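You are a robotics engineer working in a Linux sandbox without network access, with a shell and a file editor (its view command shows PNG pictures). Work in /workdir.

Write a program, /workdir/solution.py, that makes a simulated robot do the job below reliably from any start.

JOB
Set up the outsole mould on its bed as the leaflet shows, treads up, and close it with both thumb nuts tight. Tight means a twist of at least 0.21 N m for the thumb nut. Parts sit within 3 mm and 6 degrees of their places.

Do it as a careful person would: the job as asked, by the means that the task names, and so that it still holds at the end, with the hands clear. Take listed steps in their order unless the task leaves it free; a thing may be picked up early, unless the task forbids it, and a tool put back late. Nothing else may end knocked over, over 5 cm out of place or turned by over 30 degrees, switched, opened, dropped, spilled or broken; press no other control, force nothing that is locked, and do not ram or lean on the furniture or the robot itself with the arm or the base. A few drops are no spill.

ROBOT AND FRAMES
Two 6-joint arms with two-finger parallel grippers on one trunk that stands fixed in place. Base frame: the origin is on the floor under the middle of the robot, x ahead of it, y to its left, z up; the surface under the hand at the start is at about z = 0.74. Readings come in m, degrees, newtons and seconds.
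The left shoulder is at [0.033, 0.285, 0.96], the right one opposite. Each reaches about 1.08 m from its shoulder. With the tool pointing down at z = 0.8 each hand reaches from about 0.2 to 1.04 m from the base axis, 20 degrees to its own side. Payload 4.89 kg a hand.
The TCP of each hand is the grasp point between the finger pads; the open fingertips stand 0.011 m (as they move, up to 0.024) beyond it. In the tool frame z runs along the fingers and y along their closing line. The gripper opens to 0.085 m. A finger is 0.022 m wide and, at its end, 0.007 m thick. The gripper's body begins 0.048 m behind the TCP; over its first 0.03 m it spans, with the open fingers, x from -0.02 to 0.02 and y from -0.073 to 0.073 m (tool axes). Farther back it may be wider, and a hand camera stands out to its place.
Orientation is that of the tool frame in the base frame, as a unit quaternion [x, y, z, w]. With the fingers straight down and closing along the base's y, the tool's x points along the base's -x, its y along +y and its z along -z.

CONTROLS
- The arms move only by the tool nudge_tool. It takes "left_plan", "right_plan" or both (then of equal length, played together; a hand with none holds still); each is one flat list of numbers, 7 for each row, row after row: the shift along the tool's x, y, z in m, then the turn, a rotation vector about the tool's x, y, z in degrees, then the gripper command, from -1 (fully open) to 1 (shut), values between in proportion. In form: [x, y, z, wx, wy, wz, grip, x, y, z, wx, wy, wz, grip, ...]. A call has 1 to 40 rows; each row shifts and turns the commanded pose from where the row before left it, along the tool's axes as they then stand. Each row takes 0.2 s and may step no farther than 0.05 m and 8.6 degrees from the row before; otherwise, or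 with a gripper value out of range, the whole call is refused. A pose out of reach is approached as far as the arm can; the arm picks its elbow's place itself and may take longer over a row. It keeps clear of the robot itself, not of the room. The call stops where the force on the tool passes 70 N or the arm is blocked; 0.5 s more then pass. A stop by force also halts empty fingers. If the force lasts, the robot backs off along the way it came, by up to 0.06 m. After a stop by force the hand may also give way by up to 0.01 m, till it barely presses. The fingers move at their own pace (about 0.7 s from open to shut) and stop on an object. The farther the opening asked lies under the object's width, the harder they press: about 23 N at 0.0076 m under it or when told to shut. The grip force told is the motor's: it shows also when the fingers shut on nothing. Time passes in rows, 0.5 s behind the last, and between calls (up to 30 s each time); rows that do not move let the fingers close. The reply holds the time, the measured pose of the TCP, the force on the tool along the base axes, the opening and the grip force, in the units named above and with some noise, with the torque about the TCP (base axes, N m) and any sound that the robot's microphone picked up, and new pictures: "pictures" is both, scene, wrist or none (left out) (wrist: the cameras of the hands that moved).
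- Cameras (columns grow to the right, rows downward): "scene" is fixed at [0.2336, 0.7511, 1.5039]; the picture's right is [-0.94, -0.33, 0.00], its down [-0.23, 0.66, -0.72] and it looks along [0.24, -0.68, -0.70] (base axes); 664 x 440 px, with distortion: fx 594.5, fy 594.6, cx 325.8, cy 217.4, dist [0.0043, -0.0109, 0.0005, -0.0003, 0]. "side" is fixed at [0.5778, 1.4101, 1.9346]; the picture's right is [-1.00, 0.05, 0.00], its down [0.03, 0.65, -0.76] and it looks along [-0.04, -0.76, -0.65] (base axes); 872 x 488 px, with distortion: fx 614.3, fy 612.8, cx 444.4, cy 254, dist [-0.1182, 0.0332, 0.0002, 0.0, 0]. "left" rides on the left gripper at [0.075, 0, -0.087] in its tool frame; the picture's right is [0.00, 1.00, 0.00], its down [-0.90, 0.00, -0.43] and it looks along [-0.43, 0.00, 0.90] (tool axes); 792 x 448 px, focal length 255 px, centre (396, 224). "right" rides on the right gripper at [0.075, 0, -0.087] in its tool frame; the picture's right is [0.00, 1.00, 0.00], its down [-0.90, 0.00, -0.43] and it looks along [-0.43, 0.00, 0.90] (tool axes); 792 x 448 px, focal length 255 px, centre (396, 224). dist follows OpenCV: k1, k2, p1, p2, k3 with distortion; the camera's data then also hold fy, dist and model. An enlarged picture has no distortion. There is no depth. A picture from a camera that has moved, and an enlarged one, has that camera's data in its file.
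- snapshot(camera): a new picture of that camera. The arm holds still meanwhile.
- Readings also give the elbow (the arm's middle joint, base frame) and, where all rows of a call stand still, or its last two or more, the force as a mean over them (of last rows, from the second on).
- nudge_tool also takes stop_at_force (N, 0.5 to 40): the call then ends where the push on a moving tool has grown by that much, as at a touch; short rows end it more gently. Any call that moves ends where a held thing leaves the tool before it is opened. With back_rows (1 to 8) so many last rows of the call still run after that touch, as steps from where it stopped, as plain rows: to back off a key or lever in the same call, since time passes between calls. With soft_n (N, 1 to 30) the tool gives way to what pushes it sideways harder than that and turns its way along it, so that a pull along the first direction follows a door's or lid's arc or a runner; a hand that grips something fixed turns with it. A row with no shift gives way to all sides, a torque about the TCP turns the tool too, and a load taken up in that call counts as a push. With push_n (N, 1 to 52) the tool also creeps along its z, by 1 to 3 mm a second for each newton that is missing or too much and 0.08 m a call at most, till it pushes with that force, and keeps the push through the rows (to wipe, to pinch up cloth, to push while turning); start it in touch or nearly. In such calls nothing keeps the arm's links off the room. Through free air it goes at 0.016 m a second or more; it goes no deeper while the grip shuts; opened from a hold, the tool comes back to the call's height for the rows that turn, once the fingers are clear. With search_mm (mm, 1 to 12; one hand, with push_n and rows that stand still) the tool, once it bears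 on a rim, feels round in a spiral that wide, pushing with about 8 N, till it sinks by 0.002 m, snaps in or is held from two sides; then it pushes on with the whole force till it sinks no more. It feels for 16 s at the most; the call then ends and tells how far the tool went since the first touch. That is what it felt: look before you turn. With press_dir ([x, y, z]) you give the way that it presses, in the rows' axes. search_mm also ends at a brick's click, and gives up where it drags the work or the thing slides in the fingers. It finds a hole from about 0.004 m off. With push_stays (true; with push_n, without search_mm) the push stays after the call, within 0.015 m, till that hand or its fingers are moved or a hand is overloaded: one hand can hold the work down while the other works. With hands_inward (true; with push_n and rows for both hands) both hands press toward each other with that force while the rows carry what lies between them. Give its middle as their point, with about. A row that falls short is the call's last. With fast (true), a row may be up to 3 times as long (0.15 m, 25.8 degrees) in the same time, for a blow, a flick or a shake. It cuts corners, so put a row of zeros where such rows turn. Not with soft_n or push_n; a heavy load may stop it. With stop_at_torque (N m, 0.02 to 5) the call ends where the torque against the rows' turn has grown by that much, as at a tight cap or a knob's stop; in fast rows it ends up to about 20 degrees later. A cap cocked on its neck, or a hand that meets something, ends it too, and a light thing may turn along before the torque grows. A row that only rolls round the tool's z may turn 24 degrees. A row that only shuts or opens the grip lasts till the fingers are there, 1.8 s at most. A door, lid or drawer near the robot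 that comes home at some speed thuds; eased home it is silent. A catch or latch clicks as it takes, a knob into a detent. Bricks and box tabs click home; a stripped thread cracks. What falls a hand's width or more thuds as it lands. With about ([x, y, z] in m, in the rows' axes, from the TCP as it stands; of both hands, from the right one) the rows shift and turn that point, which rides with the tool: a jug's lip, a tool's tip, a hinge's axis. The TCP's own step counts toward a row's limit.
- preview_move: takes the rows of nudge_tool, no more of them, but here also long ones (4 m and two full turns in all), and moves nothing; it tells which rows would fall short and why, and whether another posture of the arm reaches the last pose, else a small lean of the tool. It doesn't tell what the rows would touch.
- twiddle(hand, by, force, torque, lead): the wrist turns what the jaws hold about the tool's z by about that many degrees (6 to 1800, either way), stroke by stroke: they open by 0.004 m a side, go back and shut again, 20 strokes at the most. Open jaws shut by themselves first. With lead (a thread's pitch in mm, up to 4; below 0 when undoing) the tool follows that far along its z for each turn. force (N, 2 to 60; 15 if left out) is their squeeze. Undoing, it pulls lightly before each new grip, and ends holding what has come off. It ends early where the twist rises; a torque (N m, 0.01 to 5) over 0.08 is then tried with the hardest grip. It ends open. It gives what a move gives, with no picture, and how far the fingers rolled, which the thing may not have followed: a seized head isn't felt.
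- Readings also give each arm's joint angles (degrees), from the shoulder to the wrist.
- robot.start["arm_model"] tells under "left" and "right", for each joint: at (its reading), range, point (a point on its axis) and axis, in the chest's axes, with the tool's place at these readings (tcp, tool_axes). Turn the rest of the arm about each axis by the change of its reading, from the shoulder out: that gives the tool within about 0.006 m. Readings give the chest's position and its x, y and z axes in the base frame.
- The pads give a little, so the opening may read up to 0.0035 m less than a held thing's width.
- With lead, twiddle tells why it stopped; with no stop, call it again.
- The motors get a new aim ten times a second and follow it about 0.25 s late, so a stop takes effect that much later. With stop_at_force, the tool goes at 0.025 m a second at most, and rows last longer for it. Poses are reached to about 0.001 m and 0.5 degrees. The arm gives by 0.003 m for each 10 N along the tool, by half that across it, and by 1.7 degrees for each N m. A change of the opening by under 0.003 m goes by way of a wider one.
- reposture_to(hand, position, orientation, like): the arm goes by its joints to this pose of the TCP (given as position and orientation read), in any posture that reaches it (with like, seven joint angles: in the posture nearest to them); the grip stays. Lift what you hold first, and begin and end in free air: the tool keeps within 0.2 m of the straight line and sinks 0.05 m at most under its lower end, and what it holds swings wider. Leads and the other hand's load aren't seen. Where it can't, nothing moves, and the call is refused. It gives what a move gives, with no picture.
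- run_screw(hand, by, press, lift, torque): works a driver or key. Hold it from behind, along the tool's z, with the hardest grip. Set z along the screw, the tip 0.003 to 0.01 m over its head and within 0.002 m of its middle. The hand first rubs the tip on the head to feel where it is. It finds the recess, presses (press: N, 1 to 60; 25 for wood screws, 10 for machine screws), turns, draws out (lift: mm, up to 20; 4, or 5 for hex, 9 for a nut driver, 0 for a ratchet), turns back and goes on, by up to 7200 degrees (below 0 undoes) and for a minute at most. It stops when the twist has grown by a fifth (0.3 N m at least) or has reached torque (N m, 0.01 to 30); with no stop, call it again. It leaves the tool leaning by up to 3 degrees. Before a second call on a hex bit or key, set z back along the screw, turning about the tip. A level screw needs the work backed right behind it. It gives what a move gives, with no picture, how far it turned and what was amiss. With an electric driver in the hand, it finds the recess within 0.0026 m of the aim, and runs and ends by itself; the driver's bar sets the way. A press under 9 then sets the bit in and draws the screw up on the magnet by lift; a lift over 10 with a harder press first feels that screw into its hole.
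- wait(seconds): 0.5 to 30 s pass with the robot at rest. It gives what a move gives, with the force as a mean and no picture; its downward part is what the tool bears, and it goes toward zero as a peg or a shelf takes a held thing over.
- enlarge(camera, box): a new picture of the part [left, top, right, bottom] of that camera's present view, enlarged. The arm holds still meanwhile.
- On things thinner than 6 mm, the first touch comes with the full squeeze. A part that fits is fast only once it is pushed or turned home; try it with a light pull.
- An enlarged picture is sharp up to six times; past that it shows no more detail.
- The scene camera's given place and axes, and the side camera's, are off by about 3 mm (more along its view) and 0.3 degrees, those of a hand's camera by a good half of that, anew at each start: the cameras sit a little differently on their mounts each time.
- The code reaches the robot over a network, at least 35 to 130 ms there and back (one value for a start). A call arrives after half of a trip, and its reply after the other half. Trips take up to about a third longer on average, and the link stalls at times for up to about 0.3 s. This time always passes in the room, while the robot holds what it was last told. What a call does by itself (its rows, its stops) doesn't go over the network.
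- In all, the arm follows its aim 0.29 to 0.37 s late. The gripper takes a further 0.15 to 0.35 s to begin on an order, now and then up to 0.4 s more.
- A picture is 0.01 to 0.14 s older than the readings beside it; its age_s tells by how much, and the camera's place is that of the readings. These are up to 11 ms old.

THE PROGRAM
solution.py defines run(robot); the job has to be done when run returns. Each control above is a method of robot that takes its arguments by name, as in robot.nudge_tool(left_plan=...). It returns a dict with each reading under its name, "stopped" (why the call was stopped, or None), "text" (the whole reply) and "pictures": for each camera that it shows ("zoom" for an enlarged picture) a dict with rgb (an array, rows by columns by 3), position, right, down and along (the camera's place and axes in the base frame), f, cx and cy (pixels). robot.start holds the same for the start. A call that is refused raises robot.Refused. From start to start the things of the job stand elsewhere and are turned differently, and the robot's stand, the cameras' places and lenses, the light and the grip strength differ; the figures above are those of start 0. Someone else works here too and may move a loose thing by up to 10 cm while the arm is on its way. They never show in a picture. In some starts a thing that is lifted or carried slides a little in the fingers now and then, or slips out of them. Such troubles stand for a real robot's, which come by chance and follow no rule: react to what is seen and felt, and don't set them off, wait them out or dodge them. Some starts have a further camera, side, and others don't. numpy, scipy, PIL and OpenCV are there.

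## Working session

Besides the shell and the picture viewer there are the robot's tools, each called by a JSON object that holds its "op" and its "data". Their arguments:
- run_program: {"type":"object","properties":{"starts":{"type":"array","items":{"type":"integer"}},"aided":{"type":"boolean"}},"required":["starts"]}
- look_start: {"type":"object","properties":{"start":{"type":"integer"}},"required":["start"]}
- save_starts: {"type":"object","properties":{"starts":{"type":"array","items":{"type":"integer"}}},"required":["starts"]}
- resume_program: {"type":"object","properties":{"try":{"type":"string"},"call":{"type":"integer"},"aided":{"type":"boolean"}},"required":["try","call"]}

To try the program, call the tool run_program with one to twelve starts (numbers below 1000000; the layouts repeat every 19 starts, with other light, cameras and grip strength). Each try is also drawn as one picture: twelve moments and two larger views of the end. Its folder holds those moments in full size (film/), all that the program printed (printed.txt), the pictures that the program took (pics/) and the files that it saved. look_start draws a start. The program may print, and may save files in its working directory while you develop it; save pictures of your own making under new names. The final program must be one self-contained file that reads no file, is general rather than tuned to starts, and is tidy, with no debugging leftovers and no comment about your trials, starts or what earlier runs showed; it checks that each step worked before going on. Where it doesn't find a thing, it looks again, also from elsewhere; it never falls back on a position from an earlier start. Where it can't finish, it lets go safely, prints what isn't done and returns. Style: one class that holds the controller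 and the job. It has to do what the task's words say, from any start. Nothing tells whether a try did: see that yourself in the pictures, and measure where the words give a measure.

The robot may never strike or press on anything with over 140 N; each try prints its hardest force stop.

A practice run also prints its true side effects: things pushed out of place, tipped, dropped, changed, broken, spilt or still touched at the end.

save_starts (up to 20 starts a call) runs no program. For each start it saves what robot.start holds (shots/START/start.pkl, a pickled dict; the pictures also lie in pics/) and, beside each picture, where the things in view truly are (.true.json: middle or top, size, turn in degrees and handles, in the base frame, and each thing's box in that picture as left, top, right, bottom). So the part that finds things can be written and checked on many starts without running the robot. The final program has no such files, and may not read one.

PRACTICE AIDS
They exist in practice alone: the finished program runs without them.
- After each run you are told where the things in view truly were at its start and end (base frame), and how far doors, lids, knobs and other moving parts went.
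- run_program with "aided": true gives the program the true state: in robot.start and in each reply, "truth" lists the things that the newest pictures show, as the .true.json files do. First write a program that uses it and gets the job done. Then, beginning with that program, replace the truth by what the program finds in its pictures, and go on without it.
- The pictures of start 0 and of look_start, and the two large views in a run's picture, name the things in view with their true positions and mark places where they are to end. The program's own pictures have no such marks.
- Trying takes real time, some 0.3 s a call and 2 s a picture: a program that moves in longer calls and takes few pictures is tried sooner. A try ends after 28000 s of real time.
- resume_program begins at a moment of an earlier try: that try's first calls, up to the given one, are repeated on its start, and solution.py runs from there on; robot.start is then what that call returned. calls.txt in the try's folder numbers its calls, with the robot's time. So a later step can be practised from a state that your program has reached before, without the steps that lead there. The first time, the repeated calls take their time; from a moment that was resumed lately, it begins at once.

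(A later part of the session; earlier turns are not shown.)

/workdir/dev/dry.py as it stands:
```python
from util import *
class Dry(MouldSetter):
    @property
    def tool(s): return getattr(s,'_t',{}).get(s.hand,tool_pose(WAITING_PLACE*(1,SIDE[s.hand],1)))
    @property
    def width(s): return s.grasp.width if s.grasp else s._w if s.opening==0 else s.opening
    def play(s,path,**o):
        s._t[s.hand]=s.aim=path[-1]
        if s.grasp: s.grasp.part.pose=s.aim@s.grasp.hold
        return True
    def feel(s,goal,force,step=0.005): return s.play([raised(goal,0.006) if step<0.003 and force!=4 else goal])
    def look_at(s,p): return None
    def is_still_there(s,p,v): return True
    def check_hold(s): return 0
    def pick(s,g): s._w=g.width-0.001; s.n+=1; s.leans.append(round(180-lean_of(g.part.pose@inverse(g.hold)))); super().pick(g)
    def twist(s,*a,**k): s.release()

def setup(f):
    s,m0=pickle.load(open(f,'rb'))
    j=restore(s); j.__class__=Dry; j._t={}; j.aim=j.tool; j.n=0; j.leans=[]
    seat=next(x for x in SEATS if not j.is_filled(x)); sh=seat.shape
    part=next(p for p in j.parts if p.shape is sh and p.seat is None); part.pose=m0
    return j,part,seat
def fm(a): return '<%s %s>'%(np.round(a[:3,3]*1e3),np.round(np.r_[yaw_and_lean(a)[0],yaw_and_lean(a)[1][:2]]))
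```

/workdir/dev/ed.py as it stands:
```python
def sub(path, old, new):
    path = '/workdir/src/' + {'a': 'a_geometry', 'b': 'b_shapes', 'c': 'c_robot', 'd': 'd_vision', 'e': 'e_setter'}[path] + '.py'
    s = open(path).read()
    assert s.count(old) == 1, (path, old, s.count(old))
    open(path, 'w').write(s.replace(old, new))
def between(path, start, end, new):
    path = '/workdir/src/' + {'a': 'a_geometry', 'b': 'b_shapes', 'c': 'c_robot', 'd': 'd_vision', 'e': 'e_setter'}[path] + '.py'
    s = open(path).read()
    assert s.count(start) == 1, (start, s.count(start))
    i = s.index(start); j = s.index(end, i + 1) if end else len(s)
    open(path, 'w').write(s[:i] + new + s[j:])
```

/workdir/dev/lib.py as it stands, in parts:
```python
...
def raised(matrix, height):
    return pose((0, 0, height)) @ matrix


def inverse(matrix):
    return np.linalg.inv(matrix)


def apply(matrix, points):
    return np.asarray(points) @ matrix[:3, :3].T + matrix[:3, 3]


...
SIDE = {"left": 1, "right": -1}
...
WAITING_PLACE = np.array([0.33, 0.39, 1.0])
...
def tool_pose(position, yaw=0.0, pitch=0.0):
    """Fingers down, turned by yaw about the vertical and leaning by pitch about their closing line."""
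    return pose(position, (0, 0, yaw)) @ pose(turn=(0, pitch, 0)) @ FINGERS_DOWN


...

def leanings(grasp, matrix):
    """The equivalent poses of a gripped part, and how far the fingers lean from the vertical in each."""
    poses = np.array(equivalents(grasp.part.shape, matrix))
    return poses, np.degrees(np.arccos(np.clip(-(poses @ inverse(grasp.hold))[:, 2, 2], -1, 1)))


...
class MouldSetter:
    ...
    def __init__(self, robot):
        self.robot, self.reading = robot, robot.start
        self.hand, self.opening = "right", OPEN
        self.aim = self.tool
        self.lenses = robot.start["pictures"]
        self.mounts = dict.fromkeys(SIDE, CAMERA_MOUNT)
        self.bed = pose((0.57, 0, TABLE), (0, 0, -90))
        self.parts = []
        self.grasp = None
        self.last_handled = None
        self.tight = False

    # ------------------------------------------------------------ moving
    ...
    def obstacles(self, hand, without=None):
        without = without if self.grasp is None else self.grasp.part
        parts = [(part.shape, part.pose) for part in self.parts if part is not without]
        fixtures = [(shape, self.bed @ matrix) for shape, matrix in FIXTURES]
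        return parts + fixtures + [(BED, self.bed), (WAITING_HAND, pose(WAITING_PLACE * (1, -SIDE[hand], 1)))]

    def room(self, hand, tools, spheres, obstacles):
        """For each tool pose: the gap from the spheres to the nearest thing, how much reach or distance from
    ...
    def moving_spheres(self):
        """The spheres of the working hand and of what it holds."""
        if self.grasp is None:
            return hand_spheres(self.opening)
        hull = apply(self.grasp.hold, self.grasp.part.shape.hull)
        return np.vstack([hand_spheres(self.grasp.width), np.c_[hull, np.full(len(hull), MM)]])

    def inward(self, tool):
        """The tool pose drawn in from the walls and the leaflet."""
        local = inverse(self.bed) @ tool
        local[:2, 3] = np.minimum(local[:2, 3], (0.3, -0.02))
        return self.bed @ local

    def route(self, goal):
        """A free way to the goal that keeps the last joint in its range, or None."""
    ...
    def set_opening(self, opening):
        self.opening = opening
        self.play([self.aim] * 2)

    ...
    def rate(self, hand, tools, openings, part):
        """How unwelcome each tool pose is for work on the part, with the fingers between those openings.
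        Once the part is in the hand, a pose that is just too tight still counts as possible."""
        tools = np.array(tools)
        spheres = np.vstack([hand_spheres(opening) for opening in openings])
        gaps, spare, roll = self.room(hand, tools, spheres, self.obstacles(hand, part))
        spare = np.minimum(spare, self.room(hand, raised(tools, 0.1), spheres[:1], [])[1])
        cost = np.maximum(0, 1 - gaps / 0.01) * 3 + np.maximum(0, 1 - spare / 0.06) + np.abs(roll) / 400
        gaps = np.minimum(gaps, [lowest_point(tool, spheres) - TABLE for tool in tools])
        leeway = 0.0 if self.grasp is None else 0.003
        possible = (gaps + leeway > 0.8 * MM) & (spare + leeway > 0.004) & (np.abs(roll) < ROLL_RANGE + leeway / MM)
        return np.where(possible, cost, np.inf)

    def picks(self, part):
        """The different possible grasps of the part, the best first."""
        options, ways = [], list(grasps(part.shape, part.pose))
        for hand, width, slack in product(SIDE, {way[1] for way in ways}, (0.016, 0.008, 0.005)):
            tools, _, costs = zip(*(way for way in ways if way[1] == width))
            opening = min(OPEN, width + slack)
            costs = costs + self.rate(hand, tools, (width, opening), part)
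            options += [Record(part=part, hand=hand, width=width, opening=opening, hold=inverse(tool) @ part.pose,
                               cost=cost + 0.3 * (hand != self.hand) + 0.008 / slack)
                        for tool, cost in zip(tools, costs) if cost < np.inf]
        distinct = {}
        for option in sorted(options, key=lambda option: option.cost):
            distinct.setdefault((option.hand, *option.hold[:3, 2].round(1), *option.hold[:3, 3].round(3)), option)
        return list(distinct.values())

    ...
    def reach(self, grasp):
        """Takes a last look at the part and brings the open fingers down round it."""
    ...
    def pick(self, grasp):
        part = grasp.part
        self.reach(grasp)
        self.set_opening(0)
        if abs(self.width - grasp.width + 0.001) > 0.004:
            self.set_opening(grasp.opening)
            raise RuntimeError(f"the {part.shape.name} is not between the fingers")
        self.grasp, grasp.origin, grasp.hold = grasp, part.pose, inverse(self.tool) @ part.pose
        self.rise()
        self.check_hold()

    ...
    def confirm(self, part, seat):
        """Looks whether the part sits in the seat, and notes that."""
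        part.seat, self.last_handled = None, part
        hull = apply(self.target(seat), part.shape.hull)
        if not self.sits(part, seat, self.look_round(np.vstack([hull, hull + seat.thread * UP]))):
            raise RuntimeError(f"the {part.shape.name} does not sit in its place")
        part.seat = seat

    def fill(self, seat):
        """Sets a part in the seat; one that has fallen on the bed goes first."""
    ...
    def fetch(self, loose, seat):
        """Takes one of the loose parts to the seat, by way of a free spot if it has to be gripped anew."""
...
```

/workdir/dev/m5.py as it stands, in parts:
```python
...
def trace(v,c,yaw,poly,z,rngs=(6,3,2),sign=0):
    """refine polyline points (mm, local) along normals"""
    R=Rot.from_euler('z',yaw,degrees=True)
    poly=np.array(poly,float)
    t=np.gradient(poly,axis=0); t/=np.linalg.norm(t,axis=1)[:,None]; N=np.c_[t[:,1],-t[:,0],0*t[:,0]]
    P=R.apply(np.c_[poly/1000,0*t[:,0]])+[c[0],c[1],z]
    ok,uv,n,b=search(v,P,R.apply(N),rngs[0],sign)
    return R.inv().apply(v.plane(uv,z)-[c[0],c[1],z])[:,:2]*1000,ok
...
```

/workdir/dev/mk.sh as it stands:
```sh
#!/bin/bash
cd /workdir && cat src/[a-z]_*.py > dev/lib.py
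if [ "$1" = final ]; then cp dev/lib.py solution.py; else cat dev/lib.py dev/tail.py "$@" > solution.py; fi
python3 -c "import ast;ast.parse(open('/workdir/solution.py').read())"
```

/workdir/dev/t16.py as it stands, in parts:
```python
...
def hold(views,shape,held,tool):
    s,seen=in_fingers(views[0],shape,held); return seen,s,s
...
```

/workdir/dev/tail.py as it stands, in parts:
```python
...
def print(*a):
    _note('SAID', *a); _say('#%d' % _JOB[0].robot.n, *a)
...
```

```bash
cd /workdir/dev; sed -i 's/^from util import \*/from util import *\nimport lib; lib.top_evidence=lambda *a: 0/' dry.py t23.py
(PYTHONPATH=.:$PYTHONPATH python3 t35.py 1 200 > /tmp/o1 2>&1 &  PYTHONPATH=.:$PYTHONPATH python3 t35.py 2 200 > /tmp/o2 2>&1; wait); cat /tmp/o1 /tmp/o2
```

```text
heel insert start15 108 [ -39. -158.    8.] 180 ok [45, 45, 0] 0s
arch insert start1 178 [93.  4. 38.] 168 ok [1, 45, 45, 0] 1s
heel insert start7 57 [ -69. -158.    9.] 180 ok [45, 45, 0] 0s
arch insert start7 134 [  72. -133.    9.] 180 ok [0, 45, 45, 0] 1s
heel insert start10 65 [-56.  57.  33.] 180 ok [45, 45, 0] 1s
toe insert start17 89 [195. -59.   8.] 180 ok [45, 45, 0] 0s
toe insert start15 125 [ 214. -162.    8.] 180 ok [45, 45, 0] 0s
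arch insert start13 153 [ 32. -63.  35.] 166 ok [9, 45, 45, 0] 1s
toe insert start1 160 [202.  16.  22.] 161 ok [34, 45, 0] 1s
arch insert start15 143 [334. -57.   8.] 180 ok [0, 45, 45, 0] 1s
heel insert start15 108 [-51.  18.  33.] 180 ok [45, 45, 0] 1s
heel insert start2 65 [267. 116.   8.] 180 ok [45, 45, 0] 1s
toe insert start17 89 [  89. -152.   19.] 161 ok [48, 45, 0] 1s
toe insert start2 83 [264. -84.   8.] 180 ok [45, 45, 0] 1s
arch insert start15 143 [266.  16.  24.] 180 ok [45, 45, 0] 1s
arch insert start17 106 [237. -99.   8.] 180 ok [45, 45, 0] 1s
toe insert start17 89 [ 239. -189.   16.] 164 ok [16, 45, 45, 0] 1s
toe insert start1 160 [213. 100.   8.] 180 there is no way to grip the toe insert /tmp/fail_1_14.pkl [] 0s
heel insert start7 57 [-18. -69.  32.] 180 ok [45, 45, 0] 1s
toe insert start15 125 [ 172. -184.    8.] 180 ok [0, 45, 45, 0] 1s
heel insert start7 57 [-149.  -77.   32.] 170 ok [46, 45, 0] 1s
heel insert start1 143 [  73. -111.    8.] 180 ok [0, 45, 45, 0] 1s
heel insert start1 143 [  30. -174.    8.] 180 ok [0, 45, 45, 0] 1s
arch insert start13 153 [20. 19. 41.] 168 ok [46, 45, 0] 1s
toe insert start13 82 [282. -73.   8.] 180 there is no free way for the hand /tmp/fail_1_19.pkl [0] 1s
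arch insert start1 178 [ 84. -50.  33.] 180 ok [0, 45, 45, 0] 1s
heel insert start15 108 [ -7. -68.  33.] 180 ok [45, 45, 0] 1s
toe insert start1 160 [337.  76.  18.] 162 ok [12, 45, 45, 0] 1s
arch insert start13 153 [102.  15.  39.] 170 ok [46, 45, 0] 1s
arch insert start7 134 [-19.  52.  36.] 168 ok [9, 45, 45, 0] 2s
heel insert start17 72 [188. -75.   8.] 180 ok [45, 45, 0] 1s
toe insert start7 117 [-16. -10.  38.] 166 ok [46, 45, 0] 1s
arch insert start13 153 [ 400. -112.    8.] 180 there is no free way for the hand /tmp/fail_1_29.pkl [0, 45, 45] 2s
heel insert start7 57 [ -19. -181.    9.] 180 ok [45, 45, 0] 1s
heel insert start2 65 [57.  2. 33.] 180 ok [45, 45, 0] 1s
heel insert start10 65 [-114.   58.   34.] 176 ok [45, 45, 0] 1s
arch insert start2 100 [-4. -6. 42.] 180 ok [45, 45, 0] 1s
toe insert start2 83 [388. -34.   8.] 180 ok [0, 45, 45, 0] 2s
heel insert start4 59 [-11.  34.  32.] 180 ok [45, 45, 0] 1s
heel insert start7 57 [-16.  45.  32.] 180 ok [45, 45, 0] 1s
toe insert start1 160 [27.  2. 33.] 180 ok [45, 45, 0] 1s
arch insert start2 100 [249.  -3.  16.] 164 ok [1, 45, 45, 0] 1s
arch insert start10 117 [  52. -140.    8.] 180 ok [45, 45, 0] 1s
arch insert start1 178 [18. -2. 39.] 169 ok [4, 45, 45, 0] 1s
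arch insert start1 178 [ 253. -148.    8.] 180 ok [0, 45, 45, 0] 1s
toe insert start7 74 [ 82. -71.  32.] 180 ok [45, 45, 0] 1s
toe insert start7 117 [-54.  26.  41.] 167 ok [31, 45, 0] 1s
heel insert start1 61 [ 119. -211.    8.] 180 ok [45, 45, 0] 1s
toe insert start7 74 [47. 64. 32.] 180 ok [45, 45, 0] 1s
toe insert start4 76 [184.  -8.  16.] 164 ok [16, 45, 45, 0] 1s
arch insert start1 178 [ 259. -217.    8.] 180 ok [45, 45, 0] 0s
heel insert start2 65 [131. 121.   8.] 180 ok [45, 45, 0] 2s
arch insert start17 106 [-47. -23.  42.] 180 ok [45, 45, 0] 1s
heel insert start15 108 [ 58. -65.  33.] 180 ok [45, 45, 0] 1s
toe insert start2 83 [ 339. -168.    8.] 180 ok [45, 45, 0] 1s
heel insert start10 65 [-38. 123.   8.] 180 ok [45, 45, 0] 1s
arch insert start7 134 [ 33. -26.  39.] 168 ok [5, 45, 45, 0] 1s
toe insert start7 117 [ 59. -16.  32.] 180 ok [45, 45, 0] 1s
heel insert start7 57 [ -52. -156.    9.] 180 ok [45, 45, 0] 1s
heel insert start13 65 [24. 47. 32.] 180 ok [45, 45, 0] 1s
heel insert start1 61 [  55. -154.    8.] 180 ok [45, 45, 0] 0s
heel insert start10 65 [ 36. 101.   8.] 180 ok [0, 45, 45, 0] 2s
arch insert start13 153 [36.  3. 43.] 180 ok [45, 45, 0] 1s
toe insert start10 82 [477.  53.   8.] 180 ok [45, 45, 0] 1s
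heel insert start15 65 [ 16. -18.  33.] 180 ok [45, 45, 0] 1s
heel insert start17 72 [57. 19. 33.] 180 ok [45, 45, 0] 1s
toe insert start13 82 [ 7. 13. 32.] 180 ok [45, 45, 0] 1s
arch insert start2 100 [-47.  45.  37.] 171 ok [46, 45, 0] 1s
heel insert start4 59 [  46. -118.    8.] 180 ok [45, 45, 0] 1s
arch insert start7 134 [47. 30. 41.] 167 ok [8, 45, 45, 0] 1s
toe insert start15 125 [ 244. -185.    8.] 180 ok [45, 45, 0] 1s
arch insert start13 113 [-57. -52.  36.] 167 ok [1, 45, 45, 0] 1s
arch insert start13 153 [115. -22.  37.] 171 ok [9, 45, 45, 0] 1s
toe insert start1 160 [376.  84.  16.] 162 ok [12, 45, 45, 0] 1s
toe insert start4 76 [208.  20.  23.] 180 ok [0, 45, 45, 0] 1s
heel insert start17 72 [-67.  56.  33.] 180 ok [45, 45, 0] 1s
heel insert start13 65 [71. 44. 32.] 180 ok [45, 45, 0] 2s
heel insert start15 108 [-38. -30.  33.] 180 ok [45, 45, 0] 1s
toe insert start1 160 [168.  57.  30.] 170 ok [45, 45, 0] 1s
heel insert start4 59 [ 29. -58.  32.] 180 ok [0, 45, 45, 0] 1s
heel insert start15 108 [-66. -27.  33.] 180 ok [45, 45, 0] 1s
toe insert start17 89 [35. 20. 33.] 180 ok [45, 45, 0] 1s
toe insert start17 89 [240. -68.   8.] 180 ok [45, 45, 0] 1s
toe insert start10 82 [ 75. -19.  33.] 180 ok [45, 45, 0] 1s
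toe insert start17 89 [387. -53.   8.] 180 ok [0, 45, 45, 0] 1s
arch insert start13 153 [296.  37.  23.] 180 ok [0, 45, 45, 0] 1s
toe insert start13 82 [367. -68.  19.] 161 ok [31, 45, 0] 1s
arch insert start2 140 [ 63. -49.  37.] 169 ok [7, 45, 45, 0] 2s
heel insert start13 65 [47. -5. 32.] 180 ok [45, 45, 0] 1s
arch insert start13 153 [390.  72.  19.] 162 there is no free way for the hand /tmp/fail_1_91.pkl [21, 45, 45] 3s
toe insert start10 82 [381. 110.   8.] 180 ok [0, 45, 45, 0] 1s
arch insert start15 143 [306. -55.  16.] 167 ok [4, 45, 45, 0] 1s
toe insert start1 160 [106. -55.  34.] 177 ok [3, 45, 45, 0] 1s
arch insert start7 134 [314. -44.   9.] 180 ok [0, 45, 45, 0] 1s
toe insert start7 117 [13.  9. 32.] 180 ok [45, 45, 0] 1s
arch insert start17 106 [ 152. -210.    8.] 180 ok [0, 45, 45, 0] 1s
heel insert start7 57 [  -2. -240.    9.] 180 ok [45, 45, 0] 0s
heel insert start13 65 [-38.  26.  32.] 180 ok [45, 45, 0] 1s
heel insert start7 57 [-98. -65.  32.] 180 ok [45, 45, 0] 1s
toe insert start10 82 [110.   7.  33.] 180 ok [45, 45, 0] 1s
toe insert start4 76 [289. -66.   8.] 180 ok [0, 45, 45, 0] 1s
heel insert start1 61 [ 164. -305.    8.] 180 ok [45, 45, 0] 0s
heel insert start15 108 [  23. -112.    8.] 180 ok [0, 45, 45, 0] 1s
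arch insert start2 100 [  3. -46.  37.] 171 ok [1, 45, 45, 0] 1s
heel insert start13 65 [-48. -54.  32.] 180 ok [45, 45, 0] 1s
heel insert start4 59 [ -21. -130.    8.] 180 ok [45, 45, 0] 0s
arch insert start1 178 [ 37. -55.  48.] 168 ok [46, 45, 0] 1s
arch insert start13 113 [ 456. -102.    8.] 180 there is no free way for the hand /tmp/fail_1_110.pkl [15, 45, 45] 2s
toe insert start10 82 [285.   8.  20.] 164 ok [32, 45, 0] 1s
toe insert start17 89 [ 275. -126.    8.] 180 ok [45, 45, 0] 1s
toe insert start7 117 [70. 40. 32.] 180 ok [45, 45, 0] 1s
heel insert start13 65 [30. 43. 32.] 180 ok [45, 45, 0] 2s
arch insert start13 113 [ 447. -105.    8.] 180 there is no free way for the hand /tmp/fail_1_117.pkl [0, 45, 45] 3s
arch insert start2 100 [125.  41.  34.] 177 ok [45, 45, 0] 1s
heel insert start15 108 [  31. -130.    8.] 180 ok [45, 45, 0] 1s
heel insert start15 65 [14.  9. 33.] 180 ok [45, 45, 0] 1s
toe insert start1 160 [73. 11. 33.] 180 ok [45, 45, 0] 1s
toe insert start15 125 [157.  26.  30.] 168 ok [12, 45, 45, 0] 1s
arch insert start1 178 [42. 20. 42.] 180 ok [45, 45, 0] 1s
toe insert start1 160 [242.  87.  16.] 164 ok [5, 45, 45, 0] 1s
heel insert start15 65 [  1. -27.  33.] 180 ok [45, 45, 0] 1s
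toe insert start7 74 [ -12. -105.    9.] 180 ok [0, 45, 45, 0] 1s
toe insert start15 125 [ 129. -204.    8.] 180 ok [45, 45, 0] 0s
heel insert start1 143 [ -73. -145.    8.] 180 ok [45, 45, 0] 0s
arch insert start13 113 [121.  22.  32.] 180 ok [45, 45, 0] 1s
toe insert start7 74 [109.  53.  33.] 176 ok [45, 45, 0] 1s
toe insert start10 82 [ 8. 58. 33.] 180 ok [45, 45, 0] 1s
toe insert start7 74 [176. -66.   9.] 180 there is no way to grip the toe insert /tmp/fail_1_130.pkl [] 0s
toe insert start13 82 [412.   1.  18.] 164 ok [47, 45, 0] 1s
heel insert start13 65 [25. 70. 32.] 180 ok [45, 45, 0] 1s
arch insert start4 94 [ 202. -199.    8.] 180 ok [45, 45, 0] 0s
arch insert start1 178 [ 82. -62.  33.] 180 ok [45, 45, 0] 1s
toe insert start13 82 [415. -40.   8.] 180 ok [0, 45, 45, 0] 2s
arch insert start2 100 [413. 138.   8.] 180 there is no free way for the hand /tmp/fail_1_138.pkl [0, 45, 45] 3s
toe insert start15 125 [ 187. -178.    8.] 180 ok [45, 45, 0] 0s
arch insert start7 134 [132. -49.  34.] 176 ok [45, 45, 0] 1s
arch insert start4 94 [ 154. -160.    8.] 180 ok [45, 45, 0] 0s
heel insert start17 72 [ -7. -11.  33.] 180 ok [45, 45, 0] 1s
arch insert start2 140 [  5. -46.  33.] 180 ok [0, 45, 45, 0] 1s
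arch insert start4 94 [175.   4.  28.] 172 ok [46, 45, 0] 1s
arch insert start15 143 [206. -53.  18.] 160 there is no free way for the hand /tmp/fail_1_142.pkl [48, 45] 0s
toe insert start13 82 [422. -53.   8.] 180 ok [45, 45, 0] 0s
toe insert start17 89 [123. -39.  33.] 180 ok [0, 45, 45, 0] 1s
heel insert start4 59 [  16. -138.    8.] 180 ok [45, 45, 0] 0s
arch insert start13 153 [333. -31.  20.] 162 ok [46, 45, 0] 1s
toe insert start7 74 [46. 45. 32.] 180 ok [45, 45, 0] 1s
heel insert start1 143 [ -1. -26.  33.] 180 ok [45, 45, 0] 1s
heel insert start1 101 [-137.  -24.   33.] 180 ok [45, 45, 0] 1s
toe insert start10 82 [221.  49.  24.] 180 ok [45, 45, 0] 1s
arch insert start13 113 [180.  42.  28.] 173 ok [45, 45, 0] 1s
arch insert start13 153 [410.  50.  23.] 180 there is no free way for the hand /tmp/fail_1_152.pkl [0, 45, 45] 3s
arch insert start7 134 [ 36. -12.  42.] 180 ok [0, 45, 45, 0] 1s
toe insert start4 76 [356.  -9.  15.] 165 ok [14, 45, 45, 0] 1s
heel insert start15 65 [-49. -17.  33.] 180 ok [45, 45, 0] 1s
toe insert start17 89 [166. -84.  22.] 160 ok [32, 45, 0] 1s
arch insert start2 100 [153.  53.  32.] 168 ok [31, 45, 0] 1s
toe insert start13 82 [463.   9.  16.] 164 there is no free way for the hand /tmp/fail_1_160.pkl [15, 45, 45] 3s
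toe insert start13 82 [248. -22.   8.] 180 ok [45, 45, 0] 1s
arch insert start15 143 [488.  22.   8.] 180 ok [45, 45, 0] 2s
heel insert start13 65 [ 92. 113.   8.] 180 ok [0, 45, 45, 0] 2s
toe insert start13 82 [364. -21.   8.] 180 ok [0, 45, 45, 0] 1s
heel insert start1 143 [-31. -12.  33.] 180 ok [45, 45, 0] 1s
heel insert start4 59 [  71. -206.    8.] 180 ok [45, 45, 0] 1s
toe insert start13 82 [204. -12.   8.] 180 ok [45, 45, 0] 1s
heel insert start10 65 [-100.   62.   33.] 180 ok [45, 45, 0] 2s
toe insert start7 117 [ 36. -14.  32.] 180 ok [0, 45, 45, 0] 1s
heel insert start2 65 [121.  69.  35.] 163 ok [17, 45, 45, 0] 2s
toe insert start1 160 [101.  18.  33.] 180 ok [45, 45, 0] 1s
toe insert start7 117 [ 84. -44.  32.] 180 ok [0, 45, 45, 0] 1s
heel insert start1 101 [-18.  51.  33.] 180 ok [45, 45, 0] 1s
heel insert start13 65 [-144.  -15.   32.] 180 ok [45, 45, 0] 1s
toe insert start2 83 [429. -85.   8.] 180 ok [15, 45, 45, 0] 2s
arch insert start13 153 [202. -15.   8.] 180 ok [0, 45, 45, 0] 1s
toe insert start7 74 [121. -45.  33.] 177 ok [1, 45, 45, 0] 1s
arch insert start17 106 [ -1. 148.  18.] 166 ok [9, 45, 45, 0] 2s
arch insert start2 100 [416. 116.   8.] 180 there is no free way for the hand /tmp/fail_1_186.pkl [15, 45, 45] 4s
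toe insert start7 74 [26. 13. 32.] 180 ok [45, 45, 0] 1s
heel insert start7 57 [-73. -60.  32.] 180 ok [0, 45, 45, 0] 1s
arch insert start17 106 [ -57. -104.   22.] 160 ok [31, 45, 0] 1s
arch insert start15 143 [-124.   63.   33.] 180 ok [45, 45, 0] 1s
arch insert start15 143 [313.  11.  24.] 180 ok [45, 45, 0] 1s
toe insert start1 160 [341. 126.   8.] 180 ok [0, 45, 45, 0] 1s
arch insert start13 153 [-5. 38. 38.] 171 ok [2, 45, 45, 0] 1s
heel insert start15 108 [-48.   9.  33.] 180 ok [45, 45, 0] 1s
arch insert start4 94 [-53.  71.  32.] 180 ok [45, 45, 0] 1s
arch insert start13 153 [ 8.  1. 39.] 168 ok [1, 45, 45, 0] 1s
toe insert start4 76 [315.   3.  19.] 164 ok [47, 45, 0] 1s
toe insert start7 117 [-59. -23.  41.] 166 ok [45, 45, 0] 1s
heel insert start1 101 [ 154. -186.    8.] 180 ok [45, 45, 0] 1s
heel insert start17 72 [231. -79.   8.] 180 ok [45, 45, 0] 1s
arch insert start2 140 [396. 142.   8.] 180 there is no free way for the hand /tmp/fail_2_3.pkl [0, 45, 45] 2s
heel insert start15 65 [-31.  -6.  33.] 180 ok [45, 45, 0] 1s
toe insert start7 74 [ 32. -47.  32.] 180 ok [45, 45, 0] 1s
toe insert start10 82 [67. 17. 33.] 180 ok [45, 45, 0] 1s
arch insert start15 143 [320. -91.   8.] 180 ok [45, 45, 0] 0s
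toe insert start10 82 [55. 62. 33.] 180 ok [45, 45, 0] 1s
arch insert start15 143 [240. -36.   8.] 180 there is no free way for the hand /tmp/fail_2_7.pkl [45, 45] 0s
heel insert start15 65 [-25. -17.  33.] 180 ok [45, 45, 0] 1s
arch insert start15 143 [342. -76.   8.] 180 ok [0, 45, 45, 0] 1s
arch insert start15 143 [157.  40.  31.] 169 ok [45, 45, 0] 1s
heel insert start15 65 [ 21. -41.  33.] 180 ok [45, 45, 0] 1s
heel insert start1 61 [-14. -47.  33.] 180 ok [45, 45, 0] 1s
arch insert start10 117 [ 105. -160.    8.] 180 ok [45, 45, 0] 1s
heel insert start7 57 [ -47. -213.    9.] 180 ok [45, 45, 0] 1s
toe insert start4 76 [296.   2.  17.] 161 ok [18, 45, 45, 0] 1s
arch insert start17 106 [53. -7. 42.] 180 ok [45, 45, 0] 1s
heel insert start13 65 [-82.   8.  32.] 180 ok [0, 45, 45, 0] 2s
toe insert start2 83 [ 81. -53.  33.] 180 ok [45, 45, 0] 1s
toe insert start2 83 [412.  -2.  17.] 162 ok [18, 45, 45, 0] 2s
arch insert start13 153 [87.  1. 41.] 168 ok [10, 45, 45, 0] 1s
arch insert start2 140 [267. 138.   8.] 180 ok [45, 45, 0] 1s
heel insert start2 65 [120. 109.   8.] 180 ok [0, 45, 45, 0] 1s
arch insert start2 100 [306.  45.  24.] 180 ok [45, 45, 0] 1s
toe insert start1 160 [303.  58.  24.] 180 ok [45, 45, 0] 1s
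heel insert start1 143 [-73. -55.  33.] 180 ok [45, 45, 0] 1s
toe insert start1 160 [16. 67. 33.] 180 ok [45, 45, 0] 1s
heel insert start4 59 [  44. -231.    8.] 180 ok [45, 45, 0] 0s
arch insert start2 100 [403. 148.   8.] 180 there is no free way for the hand /tmp/fail_2_31.pkl [0, 45, 45] 3s
heel insert start15 65 [-57. -33.  33.] 180 ok [45, 45, 0] 1s
heel insert start17 72 [-38. -12.  33.] 180 ok [45, 45, 0] 1s
heel insert start1 101 [  78. -170.    8.] 180 ok [45, 45, 0] 0s
arch insert start2 100 [-110.   23.   33.] 180 ok [45, 45, 0] 1s
heel insert start2 65 [170.  65.  29.] 170 ok [46, 45, 0] 1s
arch insert start7 134 [ 37. -13.  42.] 180 ok [45, 45, 0] 1s
toe insert start1 160 [198.  11.  20.] 161 ok [48, 45, 0] 1s
arch insert start1 178 [ 234. -146.    8.] 180 ok [0, 45, 45, 0] 1s
toe insert start2 83 [118. 124.   8.] 180 ok [0, 45, 45, 0] 2s
heel insert start10 65 [-35. -43.  33.] 180 ok [45, 45, 0] 1s
toe insert start13 82 [101.  32.  32.] 180 ok [0, 45, 45, 0] 2s
arch insert start7 134 [16. 24. 39.] 168 ok [3, 45, 45, 0] 1s
toe insert start2 83 [ 98. 150.   8.] 180 ok [45, 45, 0] 2s
heel insert start10 65 [-96.  46.  33.] 180 ok [45, 45, 0] 1s
toe insert start17 89 [ 155. -105.    8.] 180 ok [45, 45, 0] 1s
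heel insert start1 101 [  87. -206.    8.] 180 ok [45, 45, 0] 0s
heel insert start1 101 [ -45. -160.    8.] 180 ok [45, 45, 0] 1s
arch insert start1 178 [ 258. -188.    8.] 180 ok [0, 45, 45, 0] 1s
arch insert start4 94 [ 240. -199.   16.] 164 ok [16, 45, 45, 0] 1s
arch insert start17 106 [-11.   7.  39.] 171 ok [8, 45, 45, 0] 1s
heel insert start1 61 [ 39. -21.  33.] 180 ok [0, 45, 45, 0] 1s
toe insert start15 125 [ 227. -140.    8.] 180 ok [0, 45, 45, 0] 1s
heel insert start15 65 [-21. -38.  33.] 180 ok [45, 45, 0] 1s
heel insert start15 65 [24. -8. 33.] 180 ok [45, 45, 0] 1s
toe insert start7 74 [  50. -111.    9.] 180 ok [0, 45, 45, 0] 1s
arch insert start15 143 [454. -53.   8.] 180 ok [15, 45, 45, 0] 2s
toe insert start4 76 [290.  -8.   8.] 180 ok [0, 45, 45, 0] 1s
toe insert start17 89 [ 59. -12.  33.] 180 ok [45, 45, 0] 1s
toe insert start2 83 [339. -86.  20.] 161 ok [45, 45, 0] 1s
arch insert start10 117 [  38. -146.    8.] 180 ok [0, 45, 45, 0] 1s
toe insert start7 74 [ 78. -46.  32.] 180 ok [45, 45, 0] 1s
arch insert start13 153 [434.  16.  19.] 164 ok [30, 45, 0] 1s
heel insert start7 57 [-142.  -60.   31.] 172 ok [45, 45, 0] 1s
heel insert start13 65 [ 45. 150.   8.] 180 ok [0, 45, 45, 0] 1s
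toe insert start17 89 [242. -89.   8.] 180 ok [0, 45, 45, 0] 1s
toe insert start1 160 [113.  25.  33.] 180 ok [45, 45, 0] 1s
arch insert start15 143 [487. -33.   8.] 180 ok [15, 45, 45, 0] 2s
arch insert start1 178 [281. -77.   8.] 180 ok [0, 45, 45, 0] 1s
arch insert start1 178 [-59.  28.  40.] 169 ok [5, 45, 45, 0] 2s
arch insert start13 153 [384. -91.   8.] 180 there is no free way for the hand /tmp/fail_2_74.pkl [0, 45, 45] 3s
arch insert start13 113 [161.  19.  29.] 168 ok [46, 45, 0] 1s
toe insert start1 160 [149. 137.  17.] 161 ok [12, 45, 45, 0] 1s
arch insert start13 153 [13. 28. 39.] 169 ok [30, 45, 0] 1s
toe insert start10 82 [267.  87.  16.] 164 ok [5, 45, 45, 0] 1s
heel insert start10 65 [-82.  27.  33.] 180 ok [0, 45, 45, 0] 1s
arch insert start13 153 [349.  23.  23.] 180 ok [0, 45, 45, 0] 1s
toe insert start7 74 [126.  68.  32.] 180 ok [45, 45, 0] 1s
heel insert start1 61 [ 176. -295.    8.] 180 ok [45, 45, 0] 0s
toe insert start4 76 [325.  40.  23.] 180 ok [45, 45, 0] 1s
arch insert start15 143 [492.   4.   8.] 180 ok [30, 45, 45, 0] 2s
heel insert start1 61 [140. -33.  33.] 180 ok [0, 45, 45, 0] 1s
heel insert start15 65 [-67.   7.  33.] 180 ok [45, 45, 0] 1s
arch insert start2 140 [269. 124.   8.] 180 ok [0, 45, 45, 0] 1s
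arch insert start7 134 [ 8. 43. 37.] 169 ok [46, 45, 0] 1s
heel insert start2 65 [ 27. -42.  33.] 180 ok [45, 45, 0] 1s
arch insert start13 113 [108. -63.  34.] 177 ok [45, 45, 0] 1s
arch insert start17 106 [-1.  3. 42.] 180 ok [45, 45, 0] 1s
arch insert start2 100 [232.  51.  24.] 180 ok [0, 45, 45, 0] 2s
heel insert start17 72 [ 11. -42.  33.] 180 ok [45, 45, 0] 1s
arch insert start2 140 [287. 117.   8.] 180 ok [0, 45, 45, 0] 1s
toe insert start10 82 [213. -10.   8.] 180 ok [0, 45, 45, 0] 1s
heel insert start17 72 [-21. -28.  33.] 180 ok [45, 45, 0] 1s
toe insert start13 82 [398.   0.  17.] 163 ok [16, 45, 45, 0] 2s
heel insert start15 108 [-48.   1.  33.] 180 ok [45, 45, 0] 1s
arch insert start2 100 [115. -28.  33.] 180 ok [45, 45, 0] 1s
arch insert start2 140 [451. 124.   8.] 180 there is no free way for the hand /tmp/fail_2_104.pkl [15, 45, 45] 2s
heel insert start17 72 [-51.  -1.  33.] 180 ok [45, 45, 0] 1s
toe insert start17 89 [ 274. -130.    8.] 180 ok [0, 45, 45, 0] 1s
arch insert start7 134 [226. -43.   9.] 180 ok [45, 45, 0] 0s
arch insert start13 153 [461. -22.   8.] 180 there is no free way for the hand /tmp/fail_2_107.pkl [45, 45] 1s
arch insert start2 140 [226. 113.   8.] 180 ok [45, 45, 0] 1s
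heel insert start4 59 [ 19. -67.  32.] 180 ok [45, 45, 0] 1s
arch insert start13 113 [378. -82.   8.] 180 there is no free way for the hand /tmp/fail_2_110.pkl [45, 45] 1s
arch insert start4 94 [79. 27. 40.] 168 ok [46, 45, 0] 1s
toe insert start15 125 [ 340. -182.    8.] 180 ok [0, 45, 45, 0] 1s
heel insert start10 65 [-60.  -0.  33.] 180 ok [45, 45, 0] 1s
toe insert start2 83 [101. -45.  33.] 180 ok [0, 45, 45, 0] 1s
arch insert start1 178 [227. -88.   8.] 180 ok [45, 45, 0] 0s
heel insert start10 65 [-58. 160.   8.] 180 ok [0, 45, 45, 0] 2s
toe insert start2 83 [18. 13. 33.] 180 ok [45, 45, 0] 1s
toe insert start4 76 [242.  11.  20.] 161 ok [48, 45, 0] 1s
heel insert start15 108 [ 73. -27.  33.] 180 ok [45, 45, 0] 1s
toe insert start1 160 [78. 39. 33.] 180 ok [45, 45, 0] 1s
heel insert start4 59 [  1. -69.  32.] 180 ok [45, 45, 0] 1s
toe insert start4 76 [123.  -9.  32.] 180 ok [45, 45, 0] 1s
arch insert start13 113 [ 243. -119.    8.] 180 ok [45, 45, 0] 0s
heel insert start15 65 [-64.   4.  33.] 180 ok [45, 45, 0] 1s
toe insert start2 83 [ 67. -43.  33.] 180 ok [0, 45, 45, 0] 1s
arch insert start1 178 [ 334. -169.    8.] 180 ok [0, 45, 45, 0] 1s
toe insert start15 125 [ 170. -257.    8.] 180 ok [45, 45, 0] 1s
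arch insert start2 100 [335. -13.  20.] 160 there is no free way for the hand /tmp/fail_2_127.pkl [6, 45, 45] 1s
arch insert start7 134 [ 26. -46.  38.] 167 ok [30, 45, 0] 0s
toe insert start1 160 [281.  43.  24.] 180 ok [45, 45, 0] 1s
toe insert start7 117 [53. 28. 32.] 180 ok [0, 45, 45, 0] 1s
heel insert start1 143 [ 111. -217.    8.] 180 ok [0, 45, 45, 0] 1s
heel insert start10 65 [-124.   58.   35.] 176 ok [45, 45, 0] 1s
toe insert start7 74 [32. 27. 32.] 180 ok [0, 45, 45, 0] 1s
heel insert start10 65 [  6. 135.   8.] 180 ok [45, 45, 0] 1s
toe insert start1 160 [137.  40.  33.] 180 ok [0, 45, 45, 0] 1s
heel insert start17 72 [ 45. -17.  33.] 180 ok [45, 45, 0] 1s
arch insert start1 178 [ 291. -175.    8.] 180 ok [0, 45, 45, 0] 1s
heel insert start1 61 [123. -64.  33.] 180 ok [45, 45, 0] 1s
toe insert start1 160 [153.  62.  42.] 162 ok [10, 45, 45, 0] 1s
toe insert start13 82 [181. -63.  18.] 161 ok [14, 45, 45, 0] 1s
toe insert start4 76 [234. -17.   8.] 180 ok [0, 45, 45, 0] 1s
arch insert start17 106 [44. 54. 37.] 167 ok [10, 45, 45, 0] 1s
toe insert start13 82 [191.  16.  20.] 161 ok [19, 45, 45, 0] 1s
heel insert start17 72 [ -14. -149.    8.] 180 ok [0, 45, 45, 0] 1s
heel insert start1 101 [  96. -215.    8.] 180 ok [45, 45, 0] 0s
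heel insert start13 65 [95. 58. 32.] 180 ok [45, 45, 0] 2s
toe insert start15 125 [ 154. -167.    8.] 180 ok [0, 45, 45, 0] 1s
arch insert start17 106 [ 119. -184.    8.] 180 ok [45, 45, 0] 0s
arch insert start2 100 [157.  52.  30.] 168 ok [46, 45, 0] 1s
heel insert start1 61 [ 69. -20.  33.] 180 ok [45, 45, 0] 1s
heel insert start7 57 [  6. -16.  32.] 180 ok [45, 45, 0] 1s
toe insert start15 125 [ 144. -158.    8.] 180 ok [45, 45, 0] 1s
arch insert start2 140 [414. 110.   8.] 180 ok [45, 45, 0] 1s
arch insert start1 178 [ 273. -194.    8.] 180 ok [0, 45, 45, 0] 1s
toe insert start15 125 [ 173. -257.    8.] 180 ok [45, 45, 0] 1s
toe insert start17 89 [136. -48.  35.] 176 ok [1, 45, 45, 0] 1s
toe insert start7 74 [  75. -114.    9.] 180 ok [0, 45, 45, 0] 1s
arch insert start2 100 [292.  94.  16.] 167 ok [3, 45, 45, 0] 1s
heel insert start1 143 [27. 24. 33.] 180 ok [45, 45, 0] 1s
arch insert start13 113 [378. -25.   8.] 180 there is no free way for the hand /tmp/fail_2_158.pkl [0, 45, 45] 3s
heel insert start1 101 [  68. -106.    8.] 180 ok [0, 45, 45, 0] 1s
heel insert start1 143 [-23. -48.  33.] 180 ok [45, 45, 0] 1s
toe insert start7 117 [  28. -163.    9.] 180 ok [45, 45, 0] 0s
arch insert start13 113 [ 226. -107.    8.] 180 ok [0, 45, 45, 0] 1s
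heel insert start2 65 [299. 141.   8.] 180 ok [45, 45, 0] 1s
toe insert start10 82 [434. 101.   8.] 180 ok [45, 45, 0] 1s
arch insert start13 113 [201. -69.   8.] 180 ok [45, 45, 0] 0s
heel insert start1 61 [41. 33. 33.] 180 ok [45, 45, 0] 1s
heel insert start4 59 [-91. -58.  32.] 180 ok [45, 45, 0] 1s
toe insert start13 82 [484.   4.   8.] 180 ok [30, 45, 45, 0] 2s
arch insert start1 178 [200. -87.   8.] 180 ok [45, 45, 0] 1s
heel insert start1 101 [ 165. -182.    8.] 180 ok [0, 45, 45, 0] 1s
toe insert start13 82 [66.  6. 32.] 180 ok [45, 45, 0] 1s
arch insert start4 94 [ 190. -177.    8.] 180 ok [45, 45, 0] 0s
arch insert start13 113 [382. -72.   8.] 180 there is no free way for the hand /tmp/fail_2_173.pkl [0, 45, 45] 3s
toe insert start1 160 [29. 47. 33.] 180 ok [0, 45, 45, 0] 1s
arch insert start2 140 [402.  97.  16.] 166 there is no free way for the hand /tmp/fail_2_177.pkl [2, 45, 45] 3s
heel insert start13 65 [ 7. 50. 32.] 180 ok [45, 45, 0] 1s
arch insert start2 100 [481. 178.  14.] 172 there is no free way for the hand /tmp/fail_2_182.pkl [31, 45, 45] 3s
arch insert start2 100 [-30.  46.  37.] 171 ok [46, 45, 0] 1s
heel insert start10 65 [-74. 149.   8.] 180 ok [45, 45, 0] 1s
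toe insert start1 160 [325. 123.   8.] 180 ok [0, 45, 45, 0] 1s
arch insert start15 143 [108.  58.  34.] 177 ok [45, 45, 0] 1s
heel insert start15 108 [   3. -150.    8.] 180 ok [45, 45, 0] 0s
arch insert start2 140 [83. 39. 38.] 169 ok [46, 45, 0] 1s
arch insert start13 153 [ 85. 108.   8.] 180 ok [0, 45, 45, 0] 1s
heel insert start1 101 [ 193. -259.    8.] 180 ok [0, 45, 45, 0] 1s
heel insert start2 65 [235.  82.  17.] 164 ok [47, 45, 0] 1s
heel insert start13 65 [-68. -51.  32.] 180 ok [45, 45, 0] 1s
toe insert start1 160 [285. 144.   8.] 180 ok [0, 45, 45, 0] 1s
toe insert start7 74 [ 53. -20.  32.] 180 ok [45, 45, 0] 1s
arch insert start4 94 [ 273. -210.    8.] 180 ok [45, 45, 0] 1s
toe insert start17 89 [30. 24. 33.] 180 ok [45, 45, 0] 2s
heel insert start10 65 [20. 24. 33.] 180 ok [45, 45, 0] 2s
arch insert start2 140 [208.  10.  20.] 162 ok [17, 45, 45, 0] 2s
```

```bash
cd /workdir/dev; cat > t36.py <<'E'
from dry import *
import sys
for f in sorted(glob.glob('/tmp/fail_[12]_*.pkl')):
    import os
    if time.time()-os.path.getmtime(f)>7200: continue
    j,part,seat=setup(f)
    r0=j.route; last=[]
    def route(goal):
        p=r0(goal)
        if p is None: last[:]=[j.aim.copy(),goal.copy(),j.hand,j.grasp is not None]
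        return p
    j.route=route
    try: j.fetch([part],seat); print(f,'ok')
    except RuntimeError as e:
        if not last: print(f[5:],e); continue
        a,b,h,held=last
        g,s,r=j.room(h,np.array([a,b]),j.moving_spheres(),j.obstacles(h))
        B=inverse(j.bed)
        print(f[10:-4],h[0],held,fm(a),fm(b),np.round(apply(B,a[:3,3])[:2]*1e3),np.round(g*1e3),np.round(s*1e3),np.round(r),'home',r0(tool_pose(WAITING_PLACE*(1,SIDE[h],1))) is not None)
E
PYTHONPATH=.:$PYTHONPATH python3 t36.py 2>&1 | cut -c1-220
```

```text
1_110 l True <[ 391. -305.  865.] [-33. -30. -34.]> <[ 410. -308.  847.] [ 90. -45.  -0.]> [ 306. -178.] [ 15. -11.] [254. 246.] [ -21. -146.] home True
1_117 l True <[ 391. -305.  865.] [-33. -30. -34.]> <[ 410. -308.  847.] [ 90. -45.  -0.]> [ 306. -178.] [ 15. -11.] [254. 246.] [ -21. -146.] home True
fail_1_130.pkl there is no way to grip the toe insert
1_138 l True <[ 402. -305.  865.] [-33. -30. -34.]> <[ 420. -308.  847.] [ 90. -45.  -0.]> [ 306. -218.] [ 14. -11.] [254. 246.] [ -21. -145.] home True
fail_1_14.pkl there is no way to grip the toe insert
1_142 l True <[ 467. -277.  865.] [ -3.  -9. -44.]> <[ 440. -274.  847.] [150. -22. -39.]> [ 277. -103.] [10. 15.] [208. 254.] [-46. 160.] home True
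1_152 l True <[ 391. -305.  865.] [-33. -30. -34.]> <[ 410. -308.  847.] [ 90. -45.  -0.]> [ 306. -178.] [ 15. -11.] [254. 246.] [ -21. -146.] home True
1_160 l False <[ 375. -319.  839.] [ 0.  0. 45.]> <[ 349. -319.  838.] [  0.   0. -45.]> [ 319. -195.] [ -9. -27.] [ 19. 176.] [-38. -64.] home False
1_186 l True <[ 402. -305.  865.] [-33. -30. -34.]> <[ 420. -308.  847.] [ 90. -45.  -0.]> [ 306. -218.] [ 14. -11.] [254. 246.] [ -21. -145.] home True
1_19 l True <[ 498. -283.  852.] [-52.  -0.  -0.]> <[ 488. -237.  852.] [120.   0.   0.]> [284. -71.] [11. 30.] [ 87. 131.] [   3. -167.] home True
1_29 l True <[ 391. -305.  865.] [-33. -30. -34.]> <[ 410. -308.  847.] [ 90. -45.  -0.]> [ 306. -178.] [ 15. -11.] [254. 246.] [ -21. -146.] home True
1_91 l True <[ 391. -305.  865.] [-33. -30. -34.]> <[ 410. -308.  847.] [ 90. -45.  -0.]> [ 306. -178.] [ 15. -11.] [254. 246.] [ -21. -146.] home True
2_104 l True <[ 402. -305.  865.] [-33. -30. -34.]> <[ 420. -308.  847.] [ 90. -45.  -0.]> [ 306. -218.] [ 14. -11.] [254. 246.] [ -21. -145.] home True
2_107 l True <[ 391. -305.  865.] [-33. -30. -34.]> <[ 410. -308.  847.] [ 90. -45.  -0.]> [ 306. -178.] [ 15. -11.] [254. 246.] [ -21. -146.] home True
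2_110 l True <[ 391. -305.  865.] [-33. -30. -34.]> <[ 410. -308.  847.] [ 90. -45.  -0.]> [ 306. -178.] [ 15. -11.] [254. 246.] [ -21. -146.] home True
2_127 l True <[ 402. -305.  865.] [-33. -30. -34.]> <[ 420. -308.  847.] [ 90. -45.  -0.]> [ 306. -218.] [ 14. -11.] [254. 246.] [ -21. -145.] home True
2_158 l True <[ 391. -305.  865.] [-33. -30. -34.]> <[ 410. -308.  847.] [ 90. -45.  -0.]> [ 306. -178.] [ 15. -11.] [254. 246.] [ -21. -146.] home True
2_173 l True <[ 391. -305.  865.] [-33. -30. -34.]> <[ 410. -308.  847.] [ 90. -45.  -0.]> [ 306. -178.] [ 15. -11.] [254. 246.] [ -21. -146.] home True
2_177 l True <[ 402. -305.  865.] [-33. -30. -34.]> <[ 420. -308.  847.] [ 90. -45.  -0.]> [ 306. -218.] [ 14. -11.] [254. 246.] [ -21. -145.] home True
2_182 l True <[ 402. -305.  865.] [-33. -30. -34.]> <[ 420. -308.  847.] [ 90. -45.  -0.]> [ 306. -218.] [ 14. -11.] [254. 246.] [ -21. -145.] home True
2_3 l True <[ 402. -305.  865.] [-33. -30. -34.]> <[ 420. -308.  847.] [ 90. -45.  -0.]> [ 306. -218.] [ 14. -11.] [254. 246.] [ -21. -145.] home True
2_31 l True <[ 402. -305.  865.] [-33. -30. -34.]> <[ 420. -308.  847.] [ 90. -45.  -0.]> [ 306. -218.] [ 14. -11.] [254. 246.] [ -21. -145.] home True
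2_7 l True <[ 467. -277.  865.] [ -3.  -9. -44.]> <[ 440. -274.  847.] [150. -22. -39.]> [ 277. -103.] [10. 15.] [208. 254.] [-46. 160.] home True
2_74 l True <[ 391. -305.  865.] [-33. -30. -34.]> <[ 410. -308.  847.] [ 90. -45.  -0.]> [ 306. -178.] [ 15. -11.] [254. 246.] [ -21. -146.] home True
```

```bash
cd /workdir/dev; cat > /tmp/e1.py <<'E'
from ed import *
between('e','    def inward(self, tool):','    def route(','''    def inward(self, tool):
        """The tool pose drawn in from the walls, the leaflet and the other hand."""
        local, own_side = inverse(self.bed) @ tool, -0.1 * SIDE[self.hand]
        local[:2, 3] = np.clip(local[:2, 3], (own_side - 0.2, -1), (own_side + 0.2, -0.02))
        return self.bed @ local

''')
between('e','''        gaps, spare, roll = self.room(hand, tools, spheres, self.obstacles(hand, part))
        spare = np.min''','''        cost = np.maximum(0, 1 - gaps''','''        obstacles = self.obstacles(hand, part)
        gaps, spare, roll = self.room(hand, tools, spheres, obstacles)
        gaps_above, spare_above, _ = self.room(hand, raised(tools, 0.1), spheres[spheres[:, 3] > 0.018], obstacles)
        gaps, spare = np.minimum(gaps, gaps_above - 0.012), np.minimum(spare, spare_above)
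''')
sub('e','''        self.last_handled = None
        self.tight''','''        self.last_handled = None
        self.tried = []
        self.tight''')
sub('e','''        distinct = {}
''','''        for option, earlier in product(options, self.tried):
            option.cost += is_alike(option, earlier)
        distinct = {}
''')
sub('e','''        """The different possible grasps of the part, the best first."""''','''        """The different possible grasps of the part, the best first. Those tried in vain are less welcome."""''')
sub('c','''def leanings(grasp, matrix):''','''def is_alike(grasp, other):
    """Whether two grasps have the same hand hold the same part in about the same way."""
    return grasp.hand == other.hand and grasp.part.shape is other.part.shape \\
        and np.trace(grasp.hold[:3, :3].T @ other.hold[:3, :3]) > 2.9


def leanings(grasp, matrix):''')
sub('e','''        self.reach(grasp)
        self.set_opening(0)
        if abs(''','''        self.tried.append(grasp)
        self.reach(grasp)
        self.set_opening(0)
        if abs(''')
sub('e','''        part.seat = seat

''','''        part.seat, self.tried = seat, []

''')
E
PYTHONPATH=.:$PYTHONPATH python3 /tmp/e1.py; ./mk.sh;  PYTHONPATH=.:$PYTHONPATH python3 t36.py 2>&1 | cut -c1-220 | grep -v " ok$"
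```

```text
fail_1_130.pkl there is no way to grip the toe insert
fail_1_14.pkl there is no way to grip the toe insert
```

```bash
cd /workdir/dev; rm /tmp/fail_*; (PYTHONPATH=.:$PYTHONPATH python3 t23.py 11 400 > /tmp/o1 2>&1 &  PYTHONPATH=.:$PYTHONPATH python3 t23.py 12 400 > /tmp/o2 2>&1; wait); grep -hv "^SUM\| ok " /tmp/o1 /tmp/o2 | cut -c1-170 | head -50; cat /tmp/o1 /tmp/o2 | grep ^SUM | awk '{a+=$(NF-1); b+=$NF} END {print a,b}'
```

```text
thumb nut 90 on start2 323 [-117.   44.   39.] [0.86 0.51] there is no way to grip the thumb nut /tmp/fail_11_19.pkl [] 0s
size button 90 table start1 195 [141.  86.   7.] [ 0.18 -0.98] there is no way to grip the size button /tmp/fail_11_59.pkl [] 1s
guide pin 90 table start7 217 [ 45. -86.   6.] [ 0.98 -0.21] there is no way to grip the guide pin /tmp/fail_11_70.pkl [] 1s
thumb nut 90 table start10 662 [163. -24.  14.] [ 0.72 -0.7 ] there is no way to grip the thumb nut /tmp/fail_11_82.pkl [] 0s
guide pin 0 on start10 289 [-52. -25.  57.] [ 0. -0.] there is no way to grip the guide pin /tmp/fail_11_87.pkl [] 28s
thumb nut 90 table start10 612 [206.   5.  15.] [-0.69  0.73] there is no way to grip the thumb nut /tmp/fail_11_88.pkl [] 0s
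size button 90 on start1 251 [185.  41.  23.] [0.21 0.98] there is no way to grip the size button /tmp/fail_11_114.pkl [] 1s
thumb nut 90 table start10 662 [163. -32.  14.] [-0.9  -0.43] there is no way to grip the thumb nut /tmp/fail_11_144.pkl [] 0s
sprue bush 90 on start4 254 [118. -33.  35.] [-0.66  0.75] there is no way to grip the sprue bush /tmp/fail_11_148.pkl [] 1s
thumb nut 90 on start2 399 [111. -32.  54.] [-0.05 -1.  ] there is no way to grip the thumb nut /tmp/fail_12_88.pkl [] 0s
thumb nut 90 table start2 399 [160.  44.  15.] [0.87 0.5 ] there is no way to grip the thumb nut /tmp/fail_12_150.pkl [] 0s
thumb nut 90 table start7 340 [-39. -91.  15.] [-0.6 -0.8] there is no way to grip the thumb nut /tmp/fail_12_193.pkl [] 0s
372 12
```

```bash
cd /workdir; wc -l src/*.py; grep -n "self.tried\|def is_alike\|def top_evidence\|def turn_nut\|def is_buried" src/*.py; ls /tmp/fail_* | wc -l; ls /tmp/cases | wc -l; tail -5 solution.py; pgrep -af python | head
```

```text
   77 src/a_geometry.py
  272 src/b_shapes.py
  158 src/c_robot.py
  292 src/d_vision.py
  654 src/e_setter.py
 1453 total
src/b_shapes.py:260:def is_buried(shape, matrix, things):
src/c_robot.py:129:def is_alike(grasp, other):
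src/d_vision.py:183:def top_evidence(views, shape, matrix):
src/e_setter.py:16:        self.tried = []
src/e_setter.py:348:        for option, earlier in product(options, self.tried):
src/e_setter.py:444:        self.tried.append(grasp)
src/e_setter.py:552:        part.seat, self.tried = seat, []
src/e_setter.py:590:    def turn_nut(self, nut):
12
38
    except Exception:
        _note(_tb.format_exc()); _say(_tb.format_exc()[-600:])
    j = _JOB[0]
    _note('bed', _fmt(j.bed), {h: _fmt(inverse(CAMERA_MOUNT) @ m) for h, m in j.mounts.items()})
    _pk.dump(dict(views=_LOG, states=_STATES, bed=j.bed, mounts=j.mounts, jpeg=True, parts=[(p.shape.name, p.pose) for p in j.parts]), open('log.pkl', 'wb'))
```

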